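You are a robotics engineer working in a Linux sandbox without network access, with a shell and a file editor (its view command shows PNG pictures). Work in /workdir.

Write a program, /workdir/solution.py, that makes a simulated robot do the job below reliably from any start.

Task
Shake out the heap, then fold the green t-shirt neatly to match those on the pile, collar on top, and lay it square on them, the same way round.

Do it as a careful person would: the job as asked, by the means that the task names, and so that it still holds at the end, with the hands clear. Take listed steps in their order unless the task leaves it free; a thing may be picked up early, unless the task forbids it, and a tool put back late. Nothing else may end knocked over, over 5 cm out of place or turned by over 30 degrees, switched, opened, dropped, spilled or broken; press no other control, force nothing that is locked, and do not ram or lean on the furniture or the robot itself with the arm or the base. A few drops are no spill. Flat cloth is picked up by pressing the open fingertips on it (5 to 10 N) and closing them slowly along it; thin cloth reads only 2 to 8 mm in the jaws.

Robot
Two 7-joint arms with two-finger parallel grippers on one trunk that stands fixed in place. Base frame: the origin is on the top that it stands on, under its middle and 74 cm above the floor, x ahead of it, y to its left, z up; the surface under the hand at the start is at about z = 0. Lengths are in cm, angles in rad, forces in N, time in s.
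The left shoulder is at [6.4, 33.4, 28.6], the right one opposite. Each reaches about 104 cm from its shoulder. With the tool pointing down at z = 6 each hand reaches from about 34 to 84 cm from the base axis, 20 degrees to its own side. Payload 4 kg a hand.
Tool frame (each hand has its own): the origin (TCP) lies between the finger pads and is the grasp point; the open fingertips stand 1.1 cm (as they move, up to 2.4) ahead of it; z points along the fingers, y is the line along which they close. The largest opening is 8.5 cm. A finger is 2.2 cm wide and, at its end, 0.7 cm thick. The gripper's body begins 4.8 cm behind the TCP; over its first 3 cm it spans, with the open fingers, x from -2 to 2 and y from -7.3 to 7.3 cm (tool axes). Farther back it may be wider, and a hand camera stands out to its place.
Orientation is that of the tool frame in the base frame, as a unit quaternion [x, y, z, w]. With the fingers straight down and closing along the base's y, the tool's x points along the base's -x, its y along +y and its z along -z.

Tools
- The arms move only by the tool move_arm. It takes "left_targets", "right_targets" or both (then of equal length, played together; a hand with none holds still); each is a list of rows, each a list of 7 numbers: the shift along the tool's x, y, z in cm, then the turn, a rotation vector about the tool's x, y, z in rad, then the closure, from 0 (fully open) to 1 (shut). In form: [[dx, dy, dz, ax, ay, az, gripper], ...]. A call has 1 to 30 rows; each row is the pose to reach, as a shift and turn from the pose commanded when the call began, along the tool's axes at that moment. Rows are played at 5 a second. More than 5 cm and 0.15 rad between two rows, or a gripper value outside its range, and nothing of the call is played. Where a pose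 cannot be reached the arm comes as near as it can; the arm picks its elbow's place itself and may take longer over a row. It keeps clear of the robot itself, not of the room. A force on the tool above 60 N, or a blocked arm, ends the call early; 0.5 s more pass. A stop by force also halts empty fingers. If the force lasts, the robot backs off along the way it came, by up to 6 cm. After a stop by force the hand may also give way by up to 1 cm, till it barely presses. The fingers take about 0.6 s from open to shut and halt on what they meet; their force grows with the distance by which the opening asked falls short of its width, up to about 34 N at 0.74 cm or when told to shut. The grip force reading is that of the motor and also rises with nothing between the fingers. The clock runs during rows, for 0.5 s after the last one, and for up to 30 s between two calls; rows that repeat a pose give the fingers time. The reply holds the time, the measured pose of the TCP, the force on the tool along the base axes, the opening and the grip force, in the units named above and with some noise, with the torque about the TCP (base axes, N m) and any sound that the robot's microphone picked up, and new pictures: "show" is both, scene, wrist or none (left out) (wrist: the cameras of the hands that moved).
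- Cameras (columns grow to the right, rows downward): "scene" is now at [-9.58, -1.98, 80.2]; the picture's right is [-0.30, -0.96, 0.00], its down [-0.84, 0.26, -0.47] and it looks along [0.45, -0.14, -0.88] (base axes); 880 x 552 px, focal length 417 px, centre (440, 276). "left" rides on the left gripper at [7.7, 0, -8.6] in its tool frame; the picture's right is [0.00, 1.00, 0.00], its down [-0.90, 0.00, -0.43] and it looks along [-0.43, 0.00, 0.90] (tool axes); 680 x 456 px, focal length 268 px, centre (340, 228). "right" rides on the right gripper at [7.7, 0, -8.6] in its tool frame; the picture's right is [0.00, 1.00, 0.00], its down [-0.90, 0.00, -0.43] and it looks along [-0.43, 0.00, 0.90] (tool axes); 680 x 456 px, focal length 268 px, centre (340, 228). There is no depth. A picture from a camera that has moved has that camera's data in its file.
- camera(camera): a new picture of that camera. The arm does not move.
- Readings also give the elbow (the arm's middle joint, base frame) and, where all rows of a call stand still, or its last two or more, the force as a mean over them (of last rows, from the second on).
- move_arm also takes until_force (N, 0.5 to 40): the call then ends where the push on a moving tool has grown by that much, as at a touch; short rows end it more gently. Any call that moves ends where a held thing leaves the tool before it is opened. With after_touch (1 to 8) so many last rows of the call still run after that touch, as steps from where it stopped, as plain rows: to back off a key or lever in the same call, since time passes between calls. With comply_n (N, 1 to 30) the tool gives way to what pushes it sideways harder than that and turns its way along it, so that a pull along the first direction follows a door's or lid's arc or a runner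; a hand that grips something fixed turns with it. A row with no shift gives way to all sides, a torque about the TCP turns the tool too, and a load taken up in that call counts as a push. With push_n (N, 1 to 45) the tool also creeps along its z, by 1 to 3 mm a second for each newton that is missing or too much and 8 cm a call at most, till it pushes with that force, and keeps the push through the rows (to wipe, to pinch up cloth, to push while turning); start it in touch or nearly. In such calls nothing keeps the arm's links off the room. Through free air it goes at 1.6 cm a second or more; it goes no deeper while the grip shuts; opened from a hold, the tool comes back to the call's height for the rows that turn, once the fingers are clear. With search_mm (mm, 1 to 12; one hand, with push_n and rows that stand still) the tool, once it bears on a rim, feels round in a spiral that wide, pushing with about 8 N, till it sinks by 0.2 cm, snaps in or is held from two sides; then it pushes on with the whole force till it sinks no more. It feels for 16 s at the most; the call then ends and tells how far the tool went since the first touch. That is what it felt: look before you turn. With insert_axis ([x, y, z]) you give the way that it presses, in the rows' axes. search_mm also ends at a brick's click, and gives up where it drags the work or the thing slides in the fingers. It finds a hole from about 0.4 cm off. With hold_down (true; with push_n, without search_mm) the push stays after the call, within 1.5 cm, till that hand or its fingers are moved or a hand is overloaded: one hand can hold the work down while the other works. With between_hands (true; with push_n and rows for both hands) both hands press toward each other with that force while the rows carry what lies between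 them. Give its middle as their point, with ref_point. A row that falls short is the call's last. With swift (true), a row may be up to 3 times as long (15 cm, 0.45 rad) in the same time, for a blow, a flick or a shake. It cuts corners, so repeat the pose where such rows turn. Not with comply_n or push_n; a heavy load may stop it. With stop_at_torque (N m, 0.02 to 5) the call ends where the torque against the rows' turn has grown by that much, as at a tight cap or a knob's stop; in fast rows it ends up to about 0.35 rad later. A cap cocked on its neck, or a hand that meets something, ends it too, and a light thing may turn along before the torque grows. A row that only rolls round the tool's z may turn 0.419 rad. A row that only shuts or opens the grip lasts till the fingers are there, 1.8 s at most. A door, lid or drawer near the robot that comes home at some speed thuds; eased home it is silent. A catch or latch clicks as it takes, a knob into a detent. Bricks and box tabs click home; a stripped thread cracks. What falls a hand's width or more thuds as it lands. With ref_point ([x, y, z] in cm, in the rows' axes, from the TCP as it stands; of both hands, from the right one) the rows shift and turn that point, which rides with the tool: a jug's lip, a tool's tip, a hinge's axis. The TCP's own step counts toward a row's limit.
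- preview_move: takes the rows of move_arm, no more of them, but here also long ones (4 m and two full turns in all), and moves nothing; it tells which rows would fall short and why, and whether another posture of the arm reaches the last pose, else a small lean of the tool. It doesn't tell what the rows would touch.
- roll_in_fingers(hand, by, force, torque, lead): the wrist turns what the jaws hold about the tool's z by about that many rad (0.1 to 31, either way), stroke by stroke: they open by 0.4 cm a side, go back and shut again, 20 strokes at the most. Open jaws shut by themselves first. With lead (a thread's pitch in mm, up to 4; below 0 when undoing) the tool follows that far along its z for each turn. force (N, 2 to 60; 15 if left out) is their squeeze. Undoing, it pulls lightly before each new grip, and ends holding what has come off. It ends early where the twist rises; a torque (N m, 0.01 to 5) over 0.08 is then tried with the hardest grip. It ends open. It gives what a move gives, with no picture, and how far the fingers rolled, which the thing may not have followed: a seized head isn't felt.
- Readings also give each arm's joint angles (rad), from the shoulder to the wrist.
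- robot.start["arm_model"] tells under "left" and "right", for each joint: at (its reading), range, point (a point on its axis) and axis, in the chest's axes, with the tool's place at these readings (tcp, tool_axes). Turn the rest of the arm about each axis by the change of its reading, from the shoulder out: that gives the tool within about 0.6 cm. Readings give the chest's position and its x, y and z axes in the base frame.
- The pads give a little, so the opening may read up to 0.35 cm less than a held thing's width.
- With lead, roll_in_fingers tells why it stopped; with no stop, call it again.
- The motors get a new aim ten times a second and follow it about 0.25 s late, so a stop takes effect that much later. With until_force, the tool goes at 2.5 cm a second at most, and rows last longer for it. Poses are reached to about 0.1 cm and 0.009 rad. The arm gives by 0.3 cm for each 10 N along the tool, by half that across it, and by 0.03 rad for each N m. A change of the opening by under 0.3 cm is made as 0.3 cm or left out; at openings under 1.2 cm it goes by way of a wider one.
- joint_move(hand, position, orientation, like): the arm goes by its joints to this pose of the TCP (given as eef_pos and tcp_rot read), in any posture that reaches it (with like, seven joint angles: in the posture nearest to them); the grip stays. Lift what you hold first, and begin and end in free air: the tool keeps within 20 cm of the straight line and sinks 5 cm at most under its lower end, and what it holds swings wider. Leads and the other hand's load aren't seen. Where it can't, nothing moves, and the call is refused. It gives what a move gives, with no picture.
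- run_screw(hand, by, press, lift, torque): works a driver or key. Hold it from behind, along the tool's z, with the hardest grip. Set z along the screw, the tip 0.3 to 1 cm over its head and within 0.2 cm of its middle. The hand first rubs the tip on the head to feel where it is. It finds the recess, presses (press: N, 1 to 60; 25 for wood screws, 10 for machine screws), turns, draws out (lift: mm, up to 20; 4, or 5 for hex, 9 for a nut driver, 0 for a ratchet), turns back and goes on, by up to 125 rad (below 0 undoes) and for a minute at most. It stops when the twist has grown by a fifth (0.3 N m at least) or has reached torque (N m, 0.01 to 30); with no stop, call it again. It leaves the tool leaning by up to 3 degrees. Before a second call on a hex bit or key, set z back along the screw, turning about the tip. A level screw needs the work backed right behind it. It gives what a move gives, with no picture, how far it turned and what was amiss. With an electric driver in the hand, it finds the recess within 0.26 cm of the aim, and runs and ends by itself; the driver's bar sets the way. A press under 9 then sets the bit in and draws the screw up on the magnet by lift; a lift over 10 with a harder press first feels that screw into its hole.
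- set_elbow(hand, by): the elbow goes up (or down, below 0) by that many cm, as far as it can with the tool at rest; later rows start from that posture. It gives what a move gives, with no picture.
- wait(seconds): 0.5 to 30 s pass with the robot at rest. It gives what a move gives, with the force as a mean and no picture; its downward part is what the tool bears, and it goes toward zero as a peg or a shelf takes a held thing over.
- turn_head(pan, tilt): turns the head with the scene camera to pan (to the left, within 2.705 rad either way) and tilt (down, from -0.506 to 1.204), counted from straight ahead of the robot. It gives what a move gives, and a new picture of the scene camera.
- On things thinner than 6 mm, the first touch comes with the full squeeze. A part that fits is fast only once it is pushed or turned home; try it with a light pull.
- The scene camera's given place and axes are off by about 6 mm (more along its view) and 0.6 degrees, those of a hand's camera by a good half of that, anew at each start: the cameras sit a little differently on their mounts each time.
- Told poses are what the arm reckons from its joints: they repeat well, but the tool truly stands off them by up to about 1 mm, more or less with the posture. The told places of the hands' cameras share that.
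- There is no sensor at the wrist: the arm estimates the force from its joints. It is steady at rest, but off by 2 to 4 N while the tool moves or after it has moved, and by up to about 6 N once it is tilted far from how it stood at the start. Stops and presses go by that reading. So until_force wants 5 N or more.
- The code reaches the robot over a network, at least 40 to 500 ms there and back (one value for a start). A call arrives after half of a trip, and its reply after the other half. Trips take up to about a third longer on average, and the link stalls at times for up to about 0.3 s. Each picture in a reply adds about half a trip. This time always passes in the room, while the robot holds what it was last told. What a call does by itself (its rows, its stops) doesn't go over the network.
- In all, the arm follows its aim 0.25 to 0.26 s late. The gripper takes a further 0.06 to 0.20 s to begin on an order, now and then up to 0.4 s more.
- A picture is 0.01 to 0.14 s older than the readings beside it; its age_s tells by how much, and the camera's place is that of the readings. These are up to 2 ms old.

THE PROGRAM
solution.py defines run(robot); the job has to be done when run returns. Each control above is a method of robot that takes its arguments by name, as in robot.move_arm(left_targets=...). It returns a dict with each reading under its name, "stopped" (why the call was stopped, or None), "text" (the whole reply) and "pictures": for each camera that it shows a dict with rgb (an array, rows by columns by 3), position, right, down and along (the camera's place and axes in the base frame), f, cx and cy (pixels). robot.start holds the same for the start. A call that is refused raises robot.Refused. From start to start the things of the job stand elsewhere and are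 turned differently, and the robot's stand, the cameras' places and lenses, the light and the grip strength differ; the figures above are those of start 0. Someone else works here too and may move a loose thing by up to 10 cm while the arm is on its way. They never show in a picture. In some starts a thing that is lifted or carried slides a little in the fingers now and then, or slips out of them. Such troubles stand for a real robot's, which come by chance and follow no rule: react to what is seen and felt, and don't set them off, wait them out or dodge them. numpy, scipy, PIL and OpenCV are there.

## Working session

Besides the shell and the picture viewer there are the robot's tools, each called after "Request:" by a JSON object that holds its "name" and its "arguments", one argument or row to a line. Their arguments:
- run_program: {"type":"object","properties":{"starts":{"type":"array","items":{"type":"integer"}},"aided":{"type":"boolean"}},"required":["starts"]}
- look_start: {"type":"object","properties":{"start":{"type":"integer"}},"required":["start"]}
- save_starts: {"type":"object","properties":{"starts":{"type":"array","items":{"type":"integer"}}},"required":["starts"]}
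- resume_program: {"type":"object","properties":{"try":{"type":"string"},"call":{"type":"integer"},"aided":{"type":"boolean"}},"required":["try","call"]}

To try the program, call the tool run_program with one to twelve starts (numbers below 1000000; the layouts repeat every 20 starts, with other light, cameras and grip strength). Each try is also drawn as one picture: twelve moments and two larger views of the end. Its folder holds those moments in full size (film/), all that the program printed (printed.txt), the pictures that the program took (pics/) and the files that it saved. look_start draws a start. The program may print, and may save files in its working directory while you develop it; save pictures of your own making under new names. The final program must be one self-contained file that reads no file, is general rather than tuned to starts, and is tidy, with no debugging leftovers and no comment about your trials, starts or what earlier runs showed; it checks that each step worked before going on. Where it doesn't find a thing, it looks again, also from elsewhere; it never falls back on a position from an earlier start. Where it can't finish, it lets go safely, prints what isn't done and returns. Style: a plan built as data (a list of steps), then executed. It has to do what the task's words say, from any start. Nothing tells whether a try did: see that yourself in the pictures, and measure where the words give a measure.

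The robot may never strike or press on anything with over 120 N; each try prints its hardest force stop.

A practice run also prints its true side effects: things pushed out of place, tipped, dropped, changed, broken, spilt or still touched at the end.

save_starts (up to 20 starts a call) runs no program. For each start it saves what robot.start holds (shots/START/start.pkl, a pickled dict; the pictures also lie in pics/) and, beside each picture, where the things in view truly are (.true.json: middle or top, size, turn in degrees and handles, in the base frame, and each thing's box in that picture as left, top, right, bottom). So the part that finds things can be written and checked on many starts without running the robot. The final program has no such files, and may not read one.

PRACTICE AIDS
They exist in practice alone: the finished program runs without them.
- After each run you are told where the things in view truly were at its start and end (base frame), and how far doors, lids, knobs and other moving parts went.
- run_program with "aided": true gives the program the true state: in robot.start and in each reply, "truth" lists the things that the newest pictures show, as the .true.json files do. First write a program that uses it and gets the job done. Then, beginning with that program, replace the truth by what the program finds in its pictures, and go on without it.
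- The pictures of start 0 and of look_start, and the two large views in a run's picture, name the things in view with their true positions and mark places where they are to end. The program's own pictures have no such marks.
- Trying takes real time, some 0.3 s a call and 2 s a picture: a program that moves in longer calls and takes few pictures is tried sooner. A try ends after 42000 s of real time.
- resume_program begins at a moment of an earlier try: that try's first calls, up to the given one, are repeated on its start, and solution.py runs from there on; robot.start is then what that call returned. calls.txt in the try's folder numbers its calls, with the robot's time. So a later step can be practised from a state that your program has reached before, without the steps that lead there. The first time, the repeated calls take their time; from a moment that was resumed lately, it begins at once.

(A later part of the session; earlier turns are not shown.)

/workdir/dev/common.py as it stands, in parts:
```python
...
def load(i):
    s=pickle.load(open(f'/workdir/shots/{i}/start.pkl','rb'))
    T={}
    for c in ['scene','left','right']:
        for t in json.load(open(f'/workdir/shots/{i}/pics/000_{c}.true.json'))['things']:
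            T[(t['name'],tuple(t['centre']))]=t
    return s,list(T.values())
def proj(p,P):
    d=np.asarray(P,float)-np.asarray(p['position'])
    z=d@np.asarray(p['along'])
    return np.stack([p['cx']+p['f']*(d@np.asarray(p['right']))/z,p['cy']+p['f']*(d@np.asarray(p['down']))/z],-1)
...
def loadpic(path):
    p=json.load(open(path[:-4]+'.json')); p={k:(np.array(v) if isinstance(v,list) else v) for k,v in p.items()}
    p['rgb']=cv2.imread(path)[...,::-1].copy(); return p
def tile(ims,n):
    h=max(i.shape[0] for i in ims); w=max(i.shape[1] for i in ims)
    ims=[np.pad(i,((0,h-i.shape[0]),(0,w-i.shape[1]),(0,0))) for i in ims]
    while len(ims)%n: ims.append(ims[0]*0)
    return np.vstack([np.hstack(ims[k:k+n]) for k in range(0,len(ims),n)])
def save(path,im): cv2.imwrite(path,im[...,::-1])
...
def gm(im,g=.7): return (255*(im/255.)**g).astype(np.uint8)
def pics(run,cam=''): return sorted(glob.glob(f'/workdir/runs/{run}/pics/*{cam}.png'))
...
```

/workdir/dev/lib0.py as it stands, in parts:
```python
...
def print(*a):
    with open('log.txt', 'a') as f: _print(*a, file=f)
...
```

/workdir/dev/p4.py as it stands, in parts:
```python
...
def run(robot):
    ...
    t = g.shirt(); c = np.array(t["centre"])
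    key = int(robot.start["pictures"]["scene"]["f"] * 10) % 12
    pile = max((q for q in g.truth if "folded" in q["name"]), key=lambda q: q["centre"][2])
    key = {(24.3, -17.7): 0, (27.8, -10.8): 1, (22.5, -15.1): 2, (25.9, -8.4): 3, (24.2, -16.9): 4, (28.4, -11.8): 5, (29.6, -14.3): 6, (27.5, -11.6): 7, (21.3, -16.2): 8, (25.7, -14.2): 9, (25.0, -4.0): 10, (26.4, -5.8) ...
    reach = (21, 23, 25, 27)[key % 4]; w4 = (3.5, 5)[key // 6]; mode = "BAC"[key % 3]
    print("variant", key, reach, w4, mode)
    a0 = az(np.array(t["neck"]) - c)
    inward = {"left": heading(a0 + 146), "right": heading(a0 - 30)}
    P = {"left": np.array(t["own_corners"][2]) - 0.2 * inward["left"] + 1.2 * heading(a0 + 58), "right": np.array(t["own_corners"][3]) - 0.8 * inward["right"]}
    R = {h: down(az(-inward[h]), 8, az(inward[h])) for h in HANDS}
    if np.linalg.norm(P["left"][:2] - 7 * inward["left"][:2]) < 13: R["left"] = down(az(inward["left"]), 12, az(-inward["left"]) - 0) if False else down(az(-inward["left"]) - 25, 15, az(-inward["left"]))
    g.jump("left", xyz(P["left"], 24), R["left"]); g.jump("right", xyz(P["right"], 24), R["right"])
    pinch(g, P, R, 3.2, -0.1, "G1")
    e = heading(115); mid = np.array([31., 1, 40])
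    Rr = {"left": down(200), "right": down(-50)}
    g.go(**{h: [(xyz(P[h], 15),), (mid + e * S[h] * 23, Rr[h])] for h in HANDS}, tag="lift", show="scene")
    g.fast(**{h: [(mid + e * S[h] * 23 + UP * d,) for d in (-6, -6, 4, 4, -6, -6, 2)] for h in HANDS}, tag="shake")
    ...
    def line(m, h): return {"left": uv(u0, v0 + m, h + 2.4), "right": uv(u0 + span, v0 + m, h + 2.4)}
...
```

View /workdir/pics/a.png

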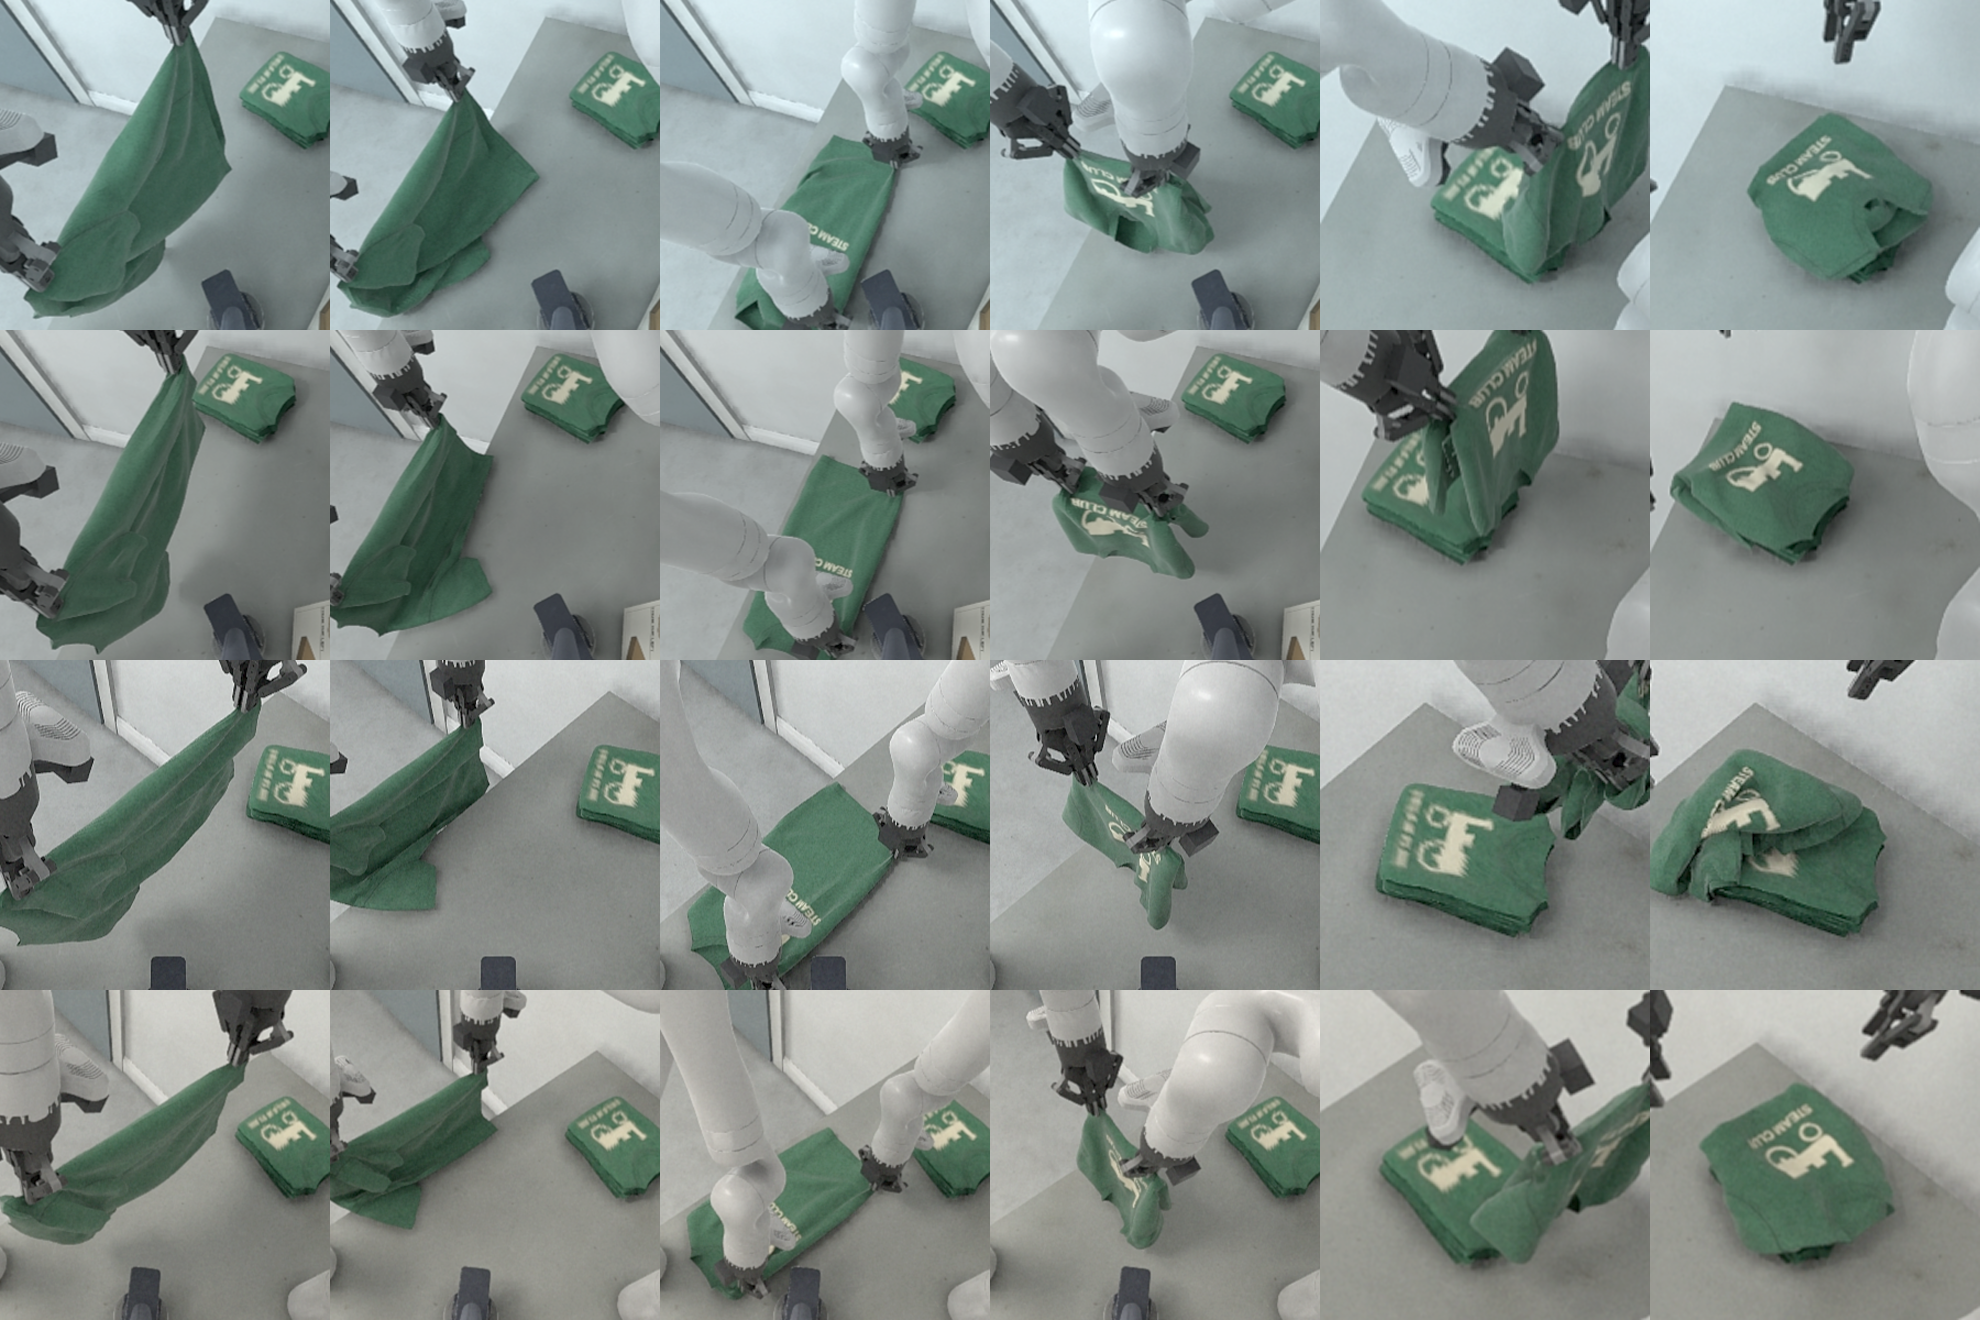

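View /workdir/pics/b.png

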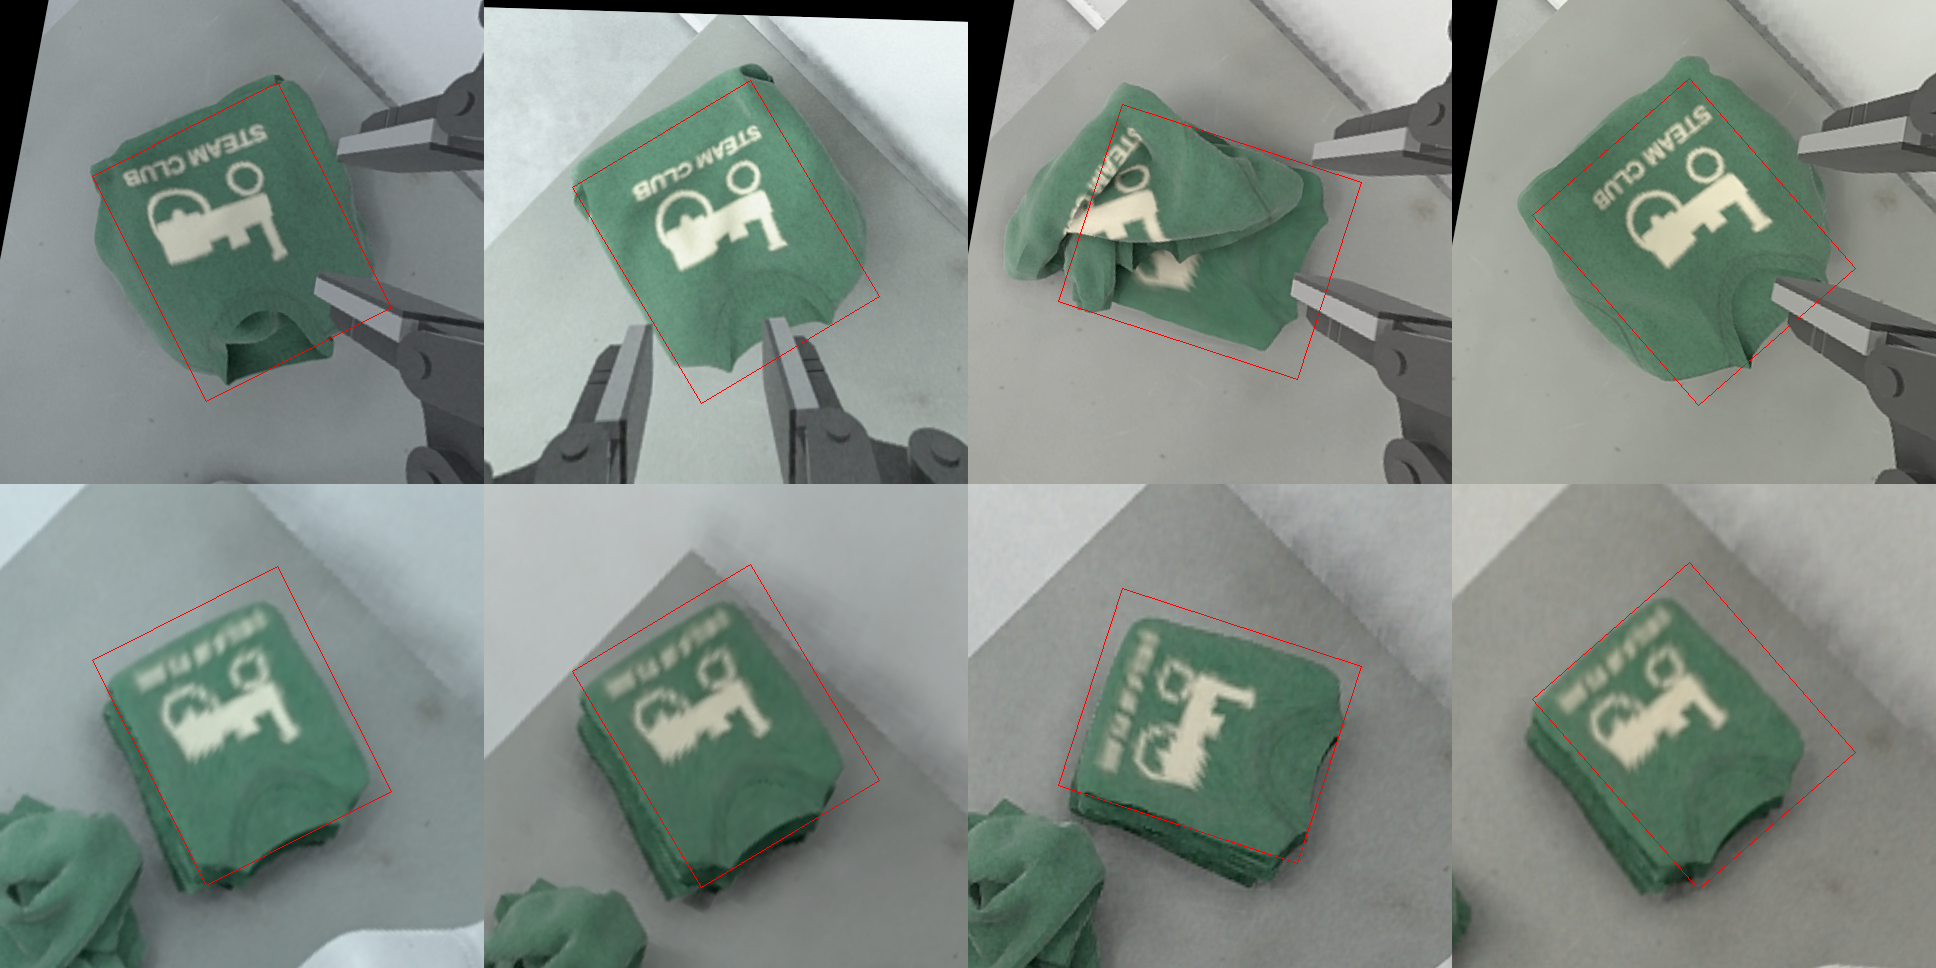

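```bash
cd /workdir/dev; python3 - <<'E'
from common import *
# green statistics over many pictures
import glob
ps=sorted(glob.glob('/workdir/shots/*/pics/000_*.png'))+pics('005_start6')+pics('005_start14')
H=[]
ims=[]
for p in [pics('005_start12','right')[-5],pics('005_start12','left')[-5],pics('005_start6','left')[2],pics('005_start6','right')[2],pics('005_start14','right')[0],pics('005_start14','scene')[0],pics('005_start6','scene')[0],pics('005_start18','right')[1]]:
    im=loadpic(p)['rgb']; f=cv2.GaussianBlur(im.astype(np.float32),(0,0),1)
    g=(f[...,1]-(f[...,0]*.65+f[...,2]*.35))/(f[...,1]+12)
    v=cv2.applyColorMap(np.clip(g*500+40,0,255).astype(np.uint8),cv2.COLORMAP_JET)[...,::-1]
    ims+= [cv2.resize(im,(476,319)),cv2.resize(v,(476,319))]
save('/workdir/pics/a.png',tile(ims,4))
E
```

```text
(no output)
```

View /workdir/pics/a.png

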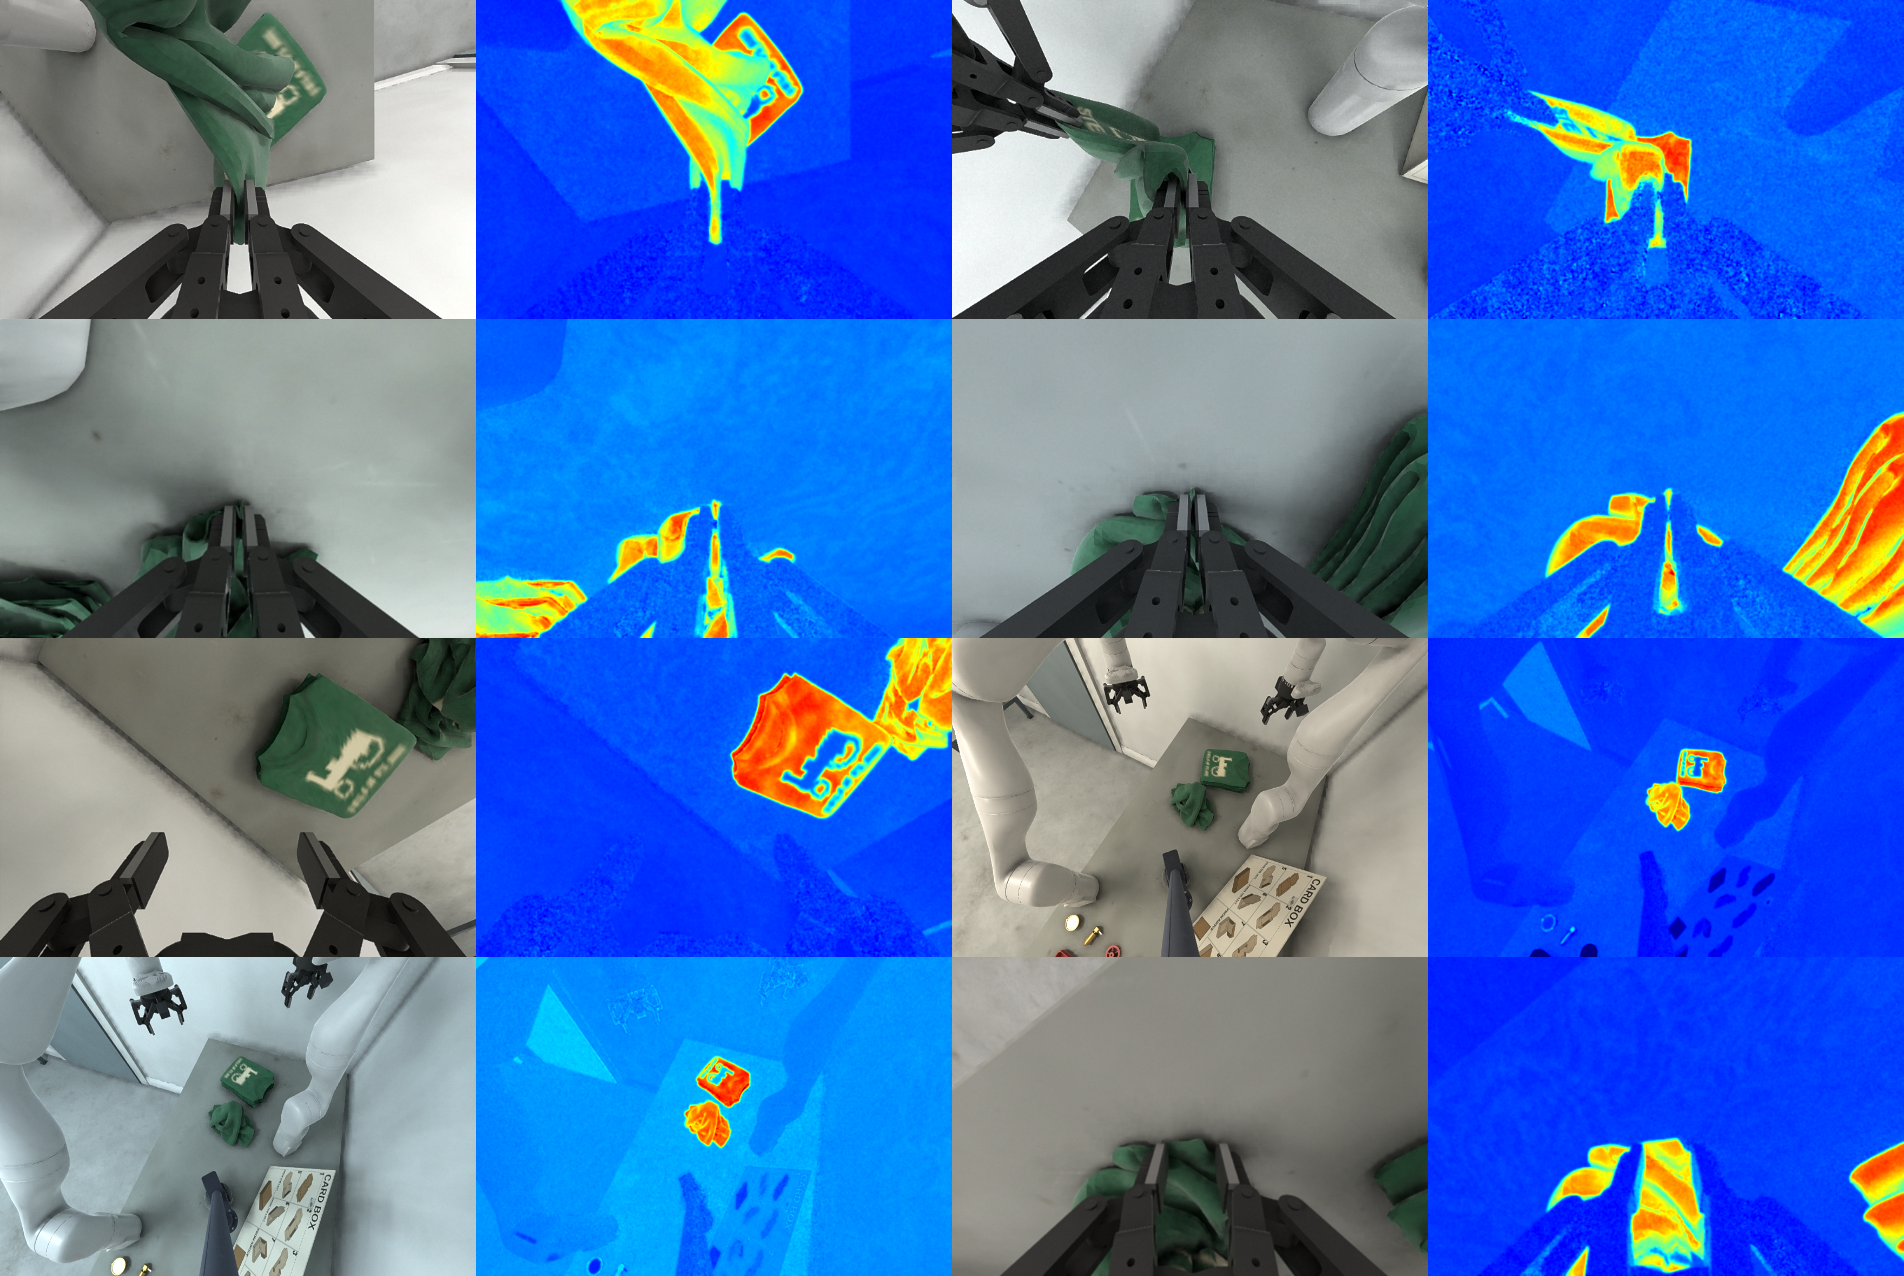

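```bash
cd /workdir/dev; cat >> common.py <<'E'
def hd(a): return np.array([np.cos(np.radians(a)),np.sin(np.radians(a)),0])
def rortho(p,c,a,half=18,res=14,z=0):
    "top view about c; picture up = heading a"
    n=int(2*half*res); t=half-(np.arange(n)+.5)/res
    P=np.array([c[0],c[1],z])+t[:,None,None]*hd(a)+t[None,:,None]*hd(a+90)
    uv=proj(p,P).astype(np.float32); return cv2.remap(p['rgb'],uv[...,0],uv[...,1],cv2.INTER_LINEAR)
def rpx(q,c,a,half=18,res=14):
    d=np.array([q[0]-c[0],q[1]-c[1],0]); return int((half-d@hd(a+90))*res),int((half-d@hd(a))*res)
def truth(i):
    s,T=load(i); return s,[t for t in T if 'club' in t['name']][0],max((q for q in T if 'folded' in q['name']),key=lambda q:q['centre'][2])
E
python3 - <<'E'
from common import *
L=[]
for i in range(20):
    s,sh,p=truth(i); c=np.array(sh['centre']); n=np.array(sh['neck'])-c; a0=np.degrees(np.arctan2(n[1],n[0]))
    for cam in ('left','right'):
        P=s['pictures'][cam]; d=np.array(P['position'])-c; uv=proj(P,c)
        if 60<uv[0]<620 and 40<uv[1]<300: L.append((np.hypot(*d[:2])/d[2],i,cam,a0))
L.sort(); print([(round(l[0],2),l[1],l[2]) for l in L[:12]])
ims=[]
for _,i,cam,a0 in L[:6]:
    s,sh,p=truth(i); c=np.array(sh['centre']); im=gm(rortho(s['pictures'][cam],c,a0+180,18,16,.5),.55).copy()
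    Pl=np.array(sh['own_corners'][2])-.2*hd(a0+146)+1.2*hd(a0+58); Pr=np.array(sh['own_corners'][3])-.8*hd(a0-30)
    for q in (Pl,Pr): cv2.circle(im,rpx(q,c,a0+180,18,16),5,(255,0,0),1)
    cv2.circle(im,rpx(s['pictures'][cam]['position'],c,a0+180,18,16),5,(0,0,255),2)
    cv2.putText(im,f'{i} {cam}',(5,20),0,.7,(255,0,0),1); ims.append(im)
save('/workdir/pics/a.png',tile(ims,3))
ims=[]
for s,c in ((12,(24,6)),(11,(24,6))):
    sc=pics(f'005_start{s}','scene'); n=int(sc[9][-13:-10])
    for cam in ('scene','left','right'):
        im=gm(rortho(loadpic(f'/workdir/runs/005_start{s}/pics/{n:03d}_{cam}.png'),c,135,28,10,.8)).copy()
        for k in range(0,560,50): cv2.line(im,(k+30,0),(k+30,560),(255,255,0),1) if k%100==50 else 0; cv2.line(im,(0,k+30),(560,k+30),(255,255,0),1) if k%100==50 else 0
        ims.append(im)
save('/workdir/pics/b.png',tile(ims,3))
E
```

```text
[(np.float64(0.75), 15, 'right'), (np.float64(0.81), 6, 'right')]
```

View /workdir/pics/a.png

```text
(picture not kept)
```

View /workdir/pics/b.png

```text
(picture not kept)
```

```bash
cd /workdir/dev; cat > z2d.py <<'E'
"""planar heavy chain, for choosing laying paths"""
import mujoco, numpy as np
def sim(L,path,ell=1.3,mu=.8,r=.25,speed=15,seg=.7,pile=None,rec=False):
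    n=int(round(L/seg)); s=L/n/100; rho=.1; m=rho*s; k=rho*9.81*(ell/100)**3/s
    body=''
    for i in range(n): body+=f'<body pos="0 0 {-s if i else 0}"><joint axis="0 1 0" stiffness="{k}" damping="{k*.02}" armature="2e-8"/><geom type="capsule" fromto="0 0 0 0 0 {-s}" size="{r/100}" mass="{m}"/>'
    body+='</body>'*n
    box=f'<geom type="box" pos="{(pile[0]+pile[1])/200} 0 -.03" size="{(pile[1]-pile[0])/200} .1 .03"/>' if pile else ''
    x=f'''<mujoco><option timestep=".002" integrator="implicitfast" viscosity=".02" cone="elliptic" impratio="5"/><default><geom friction="{mu} 0 0" solref=".006 1"/></default><worldbody><geom type="plane" size="1 1 1" pos="0 0 {-.06 if pile else 0}"/>{box}
    <body pos="0 0 0"><joint name="x" type="slide" axis="1 0 0"/><joint name="z" type="slide" axis="0 0 1"/><inertial pos="0 0 0" mass="1" diaginertia="1 1 1"/>{body}</body></worldbody>
    <actuator><position joint="x" kp="4000" kv="130"/><position joint="z" kp="4000" kv="130"/></actuator></mujoco>'''
    M=mujoco.MjModel.from_xml_string(x); D=mujoco.MjData(M); P=np.array(path,float)/100; D.qpos[:2]=P[0]; aim=P[0].copy(); out=[]
    def shape(): return np.vstack([D.xpos[2:],D.xpos[-1]+D.xmat[-1].reshape(3,3)@[0,0,-s]])[:,[0,2]]*100
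    for a,b in list(zip(P,P[1:]))+[(P[-1],P[-1])]:
        N=int(max(np.linalg.norm(b-a)*100/speed,.6 if (a==b).all() else .1)/.002)
        for t in range(N):
            aim+=(a+(b-a)*t/N-aim)*.002/.12; D.ctrl[:]=aim+[0,.0025]; mujoco.mj_step(M,D)
        out.append(shape())
    return out
def draw(items,name,n=4,k=9):
    import cv2; from common import tile,save
    ims=[]
    for txt,shapes in items:
        im=np.full((26*k,44*k,3),255,np.uint8); cv2.line(im,(0,23*k),(44*k,23*k),(0,0,0),1)
        for x in range(0,40,5): cv2.line(im,((x+5)*k,23*k),((x+5)*k,24*k),(0,0,0),1)
        for j,S in enumerate(shapes): cv2.polylines(im,[np.stack([(S[:,0]+5)*k,(23-S[:,1])*k],1).astype(int)],False,(255,0,0) if j==len(shapes)-1 else (90,90+20*j,200),2 if j==len(shapes)-1 else 1)
        cv2.putText(im,txt,(3,14),0,.42,(0,0,0),1); ims.append(im)
    save(f'/workdir/pics/{name}.png',tile(ims,n))
E
cat > t.py <<'E'
from z2d import *
import time
items=[]
for ell,mu in ((1.0,.5),(1.0,1.),(1.6,.5),(1.6,1.)):
  for L,m in ((23,21),(23,25),(32,21),(32,25)):
    t=time.time(); o=sim(L,[(5,37),(m,17),(16,18),(7,10),(0,1)],ell,mu); S=o[-1]
    items.append((f'ell{ell} mu{mu} L{L} m{m} W={S[:,0].max():.1f} tip={S[-1,0]:.1f}',o)); print(items[-1][0],round(time.time()-t,1))
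draw(items,'a')
E
python3 t.py
```

```text
ell1.0 mu0.5 L23 m21 W=19.5 tip=16.8 0.5
ell1.0 mu0.5 L23 m25 W=21.0 tip=19.6 0.5
ell1.0 mu0.5 L32 m21 W=20.3 tip=9.2 1.4
ell1.0 mu0.5 L32 m25 W=20.7 tip=10.3 1.5
ell1.0 mu1.0 L23 m21 W=19.6 tip=16.8 0.3
ell1.0 mu1.0 L23 m25 W=21.1 tip=19.7 0.4
ell1.0 mu1.0 L32 m21 W=20.3 tip=9.2 0.9
ell1.0 mu1.0 L32 m25 W=20.7 tip=10.2 1.2
ell1.6 mu0.5 L23 m21 W=18.8 tip=16.1 0.4
ell1.6 mu0.5 L23 m25 W=20.4 tip=19.2 0.5
ell1.6 mu0.5 L32 m21 W=19.6 tip=8.5 1.3
ell1.6 mu0.5 L32 m25 W=20.3 tip=9.7 1.3
ell1.6 mu1.0 L23 m21 W=18.9 tip=16.2 0.3
ell1.6 mu1.0 L23 m25 W=20.5 tip=19.2 0.3
ell1.6 mu1.0 L32 m21 W=19.7 tip=8.5 1.0
ell1.6 mu1.0 L32 m25 W=20.3 tip=9.6 1.1
```

View /workdir/pics/a.png

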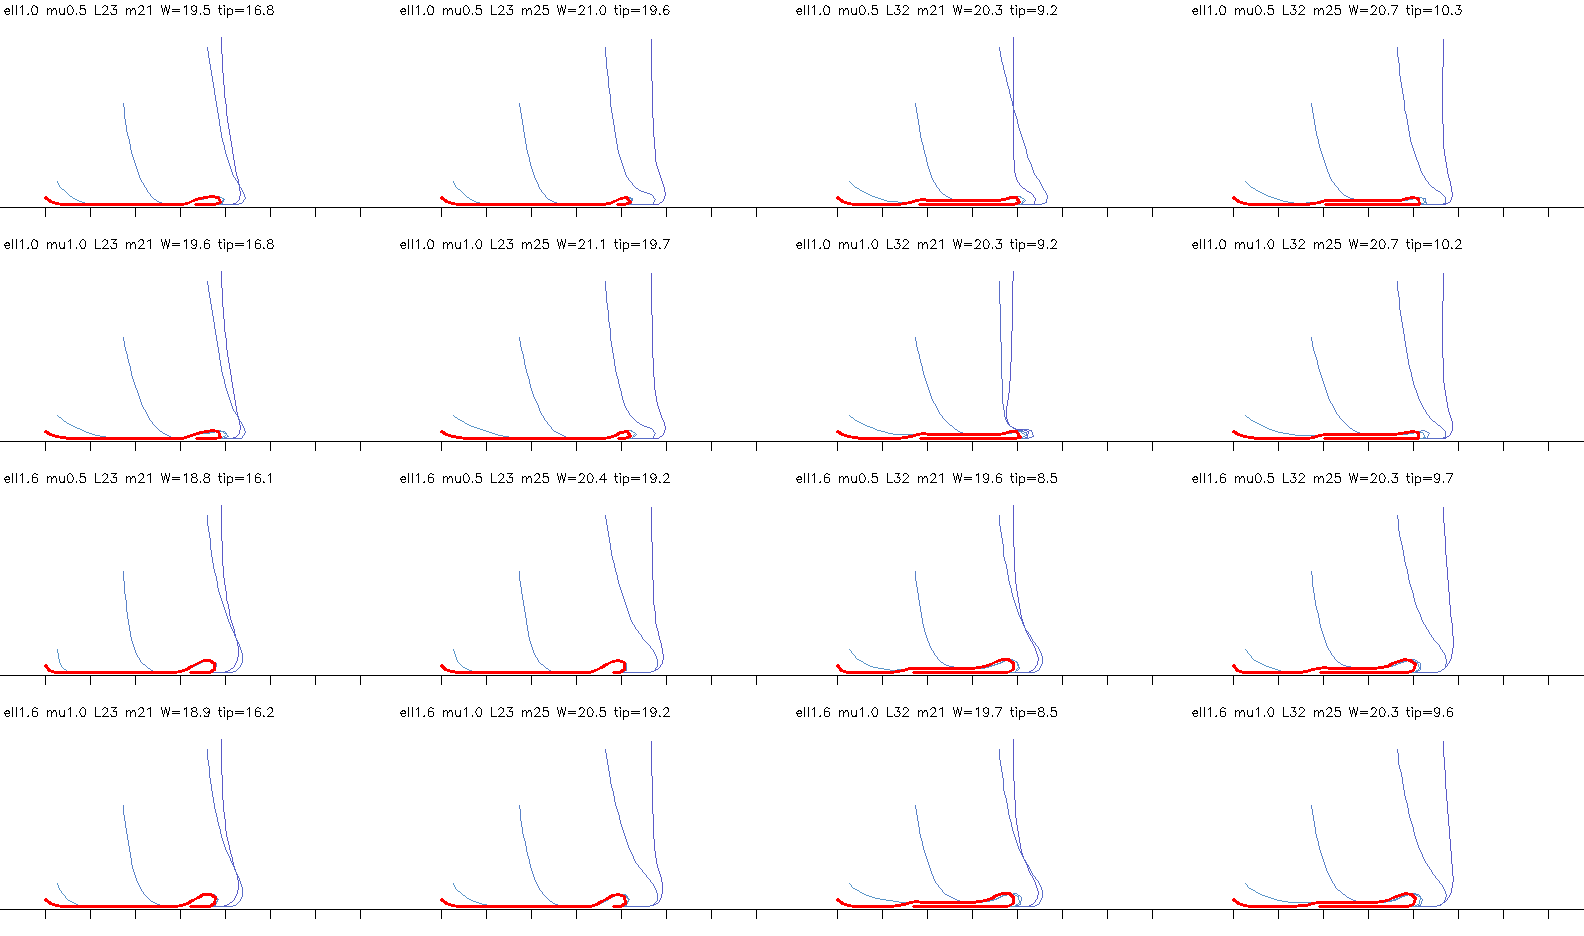

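```bash
cd /workdir/dev; cat > t.py <<'E'
from z2d import *
items=[]
def zpath(K,h,top,W):
    return [(K-top-1.5,top),(K-h,h),(W*.72,h-1.5),(W*.3,W*.55),(-.3,2.2),(0,1)]
for ell,mu in ((1.1,.5),(1.6,.8)):
  for K,h in ((35,16),(35,14),(36.5,15),(38,15)):
    row=[]
    for L in (22.5,24,32):
        o=sim(L,zpath(K,h,36,17.5),ell,mu,r=.4,seg=.9,pile=(-.5,17.5)); S=o[-1]; row.append(f'L{L}: W={S[:,0].max()+.4:.1f} tip={S[-1,0]:.1f} H={S[:,1].max()+.4:.1f}')
        if L!=24: items.append((f'ell{ell} K{K} h{h} '+row[-1],o))
    print(ell,mu,K,h,row)
draw(items,'a')
for ell,mu in ((1.,.5),(1.4,.9)):
  for K,h in ((36,15),(38,15),(38,13),(40,15)):
    for L in (36,38):
        o=sim(L,zpath(K,h,41,18),ell,mu); S=o[-1]; print('half',ell,K,h,L,f'W={S[:,0].max()+.25:.1f} tip={S[-1,0]:.1f} far={max(s[:,0].max() for s in o):.1f}')
E
python3 t.py
```

```text
1.1 0.5 35 16 ['L22.5: W=17.4 tip=12.6 H=1.8', 'L24: W=16.5 tip=9.9 H=1.8', 'L32: W=15.8 tip=-0.6 H=1.8']
1.1 0.5 35 14 ['L22.5: W=17.5 tip=13.0 H=1.9', 'L24: W=16.6 tip=10.0 H=1.7', 'L32: W=15.7 tip=-0.6 H=1.7']
1.1 0.5 36.5 15 ['L22.5: W=18.7 tip=18.3 H=1.4', 'L24: W=17.4 tip=11.4 H=1.9', 'L32: W=17.1 tip=2.2 H=1.9']
1.1 0.5 38 15 ['L22.5: W=18.8 tip=18.4 H=1.4', 'L24: W=18.2 tip=13.1 H=1.9', 'L32: W=17.9 tip=3.7 H=1.9']
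1.6 0.8 35 16 ['L22.5: W=17.1 tip=12.4 H=2.4', 'L24: W=16.5 tip=9.9 H=2.3', 'L32: W=15.5 tip=-0.7 H=2.4']
1.6 0.8 35 14 ['L22.5: W=17.0 tip=12.3 H=2.4', 'L24: W=16.4 tip=9.9 H=2.3', 'L32: W=15.5 tip=-0.8 H=2.4']
1.6 0.8 36.5 15 ['L22.5: W=17.5 tip=13.6 H=2.4', 'L24: W=17.4 tip=11.4 H=2.3', 'L32: W=16.9 tip=1.9 H=2.2']
1.6 0.8 38 15 ['L22.5: W=19.5 tip=19.1 H=1.5', 'L24: W=18.1 tip=13.0 H=2.3', 'L32: W=17.7 tip=3.4 H=2.2']
half 1.0 36 15 36 W=17.4 tip=-1.1 far=20.1
half 1.0 36 15 38 W=16.4 tip=-5.0 far=19.3
half 1.0 38 15 36 W=18.2 tip=0.9 far=21.5
half 1.0 38 15 38 W=17.5 tip=-3.0 far=21.3
half 1.0 38 13 36 W=18.2 tip=0.9 far=23.3
half 1.0 38 13 38 W=17.5 tip=-3.0 far=23.3
half 1.0 40 15 36 W=19.3 tip=2.9 far=23.5
half 1.0 40 15 38 W=18.4 tip=-1.0 far=23.3
half 1.4 36 15 36 W=17.0 tip=-1.6 far=20.1
half 1.4 36 15 38 W=16.1 tip=-5.2 far=19.3
half 1.4 38 15 36 W=18.1 tip=0.4 far=21.3
half 1.4 38 15 38 W=17.2 tip=-3.2 far=21.3
half 1.4 38 13 36 W=18.0 tip=0.3 far=23.3
half 1.4 38 13 38 W=17.3 tip=-3.2 far=23.3
half 1.4 40 15 36 W=18.9 tip=2.4 far=23.3
half 1.4 40 15 38 W=18.2 tip=-1.2 far=23.3
```

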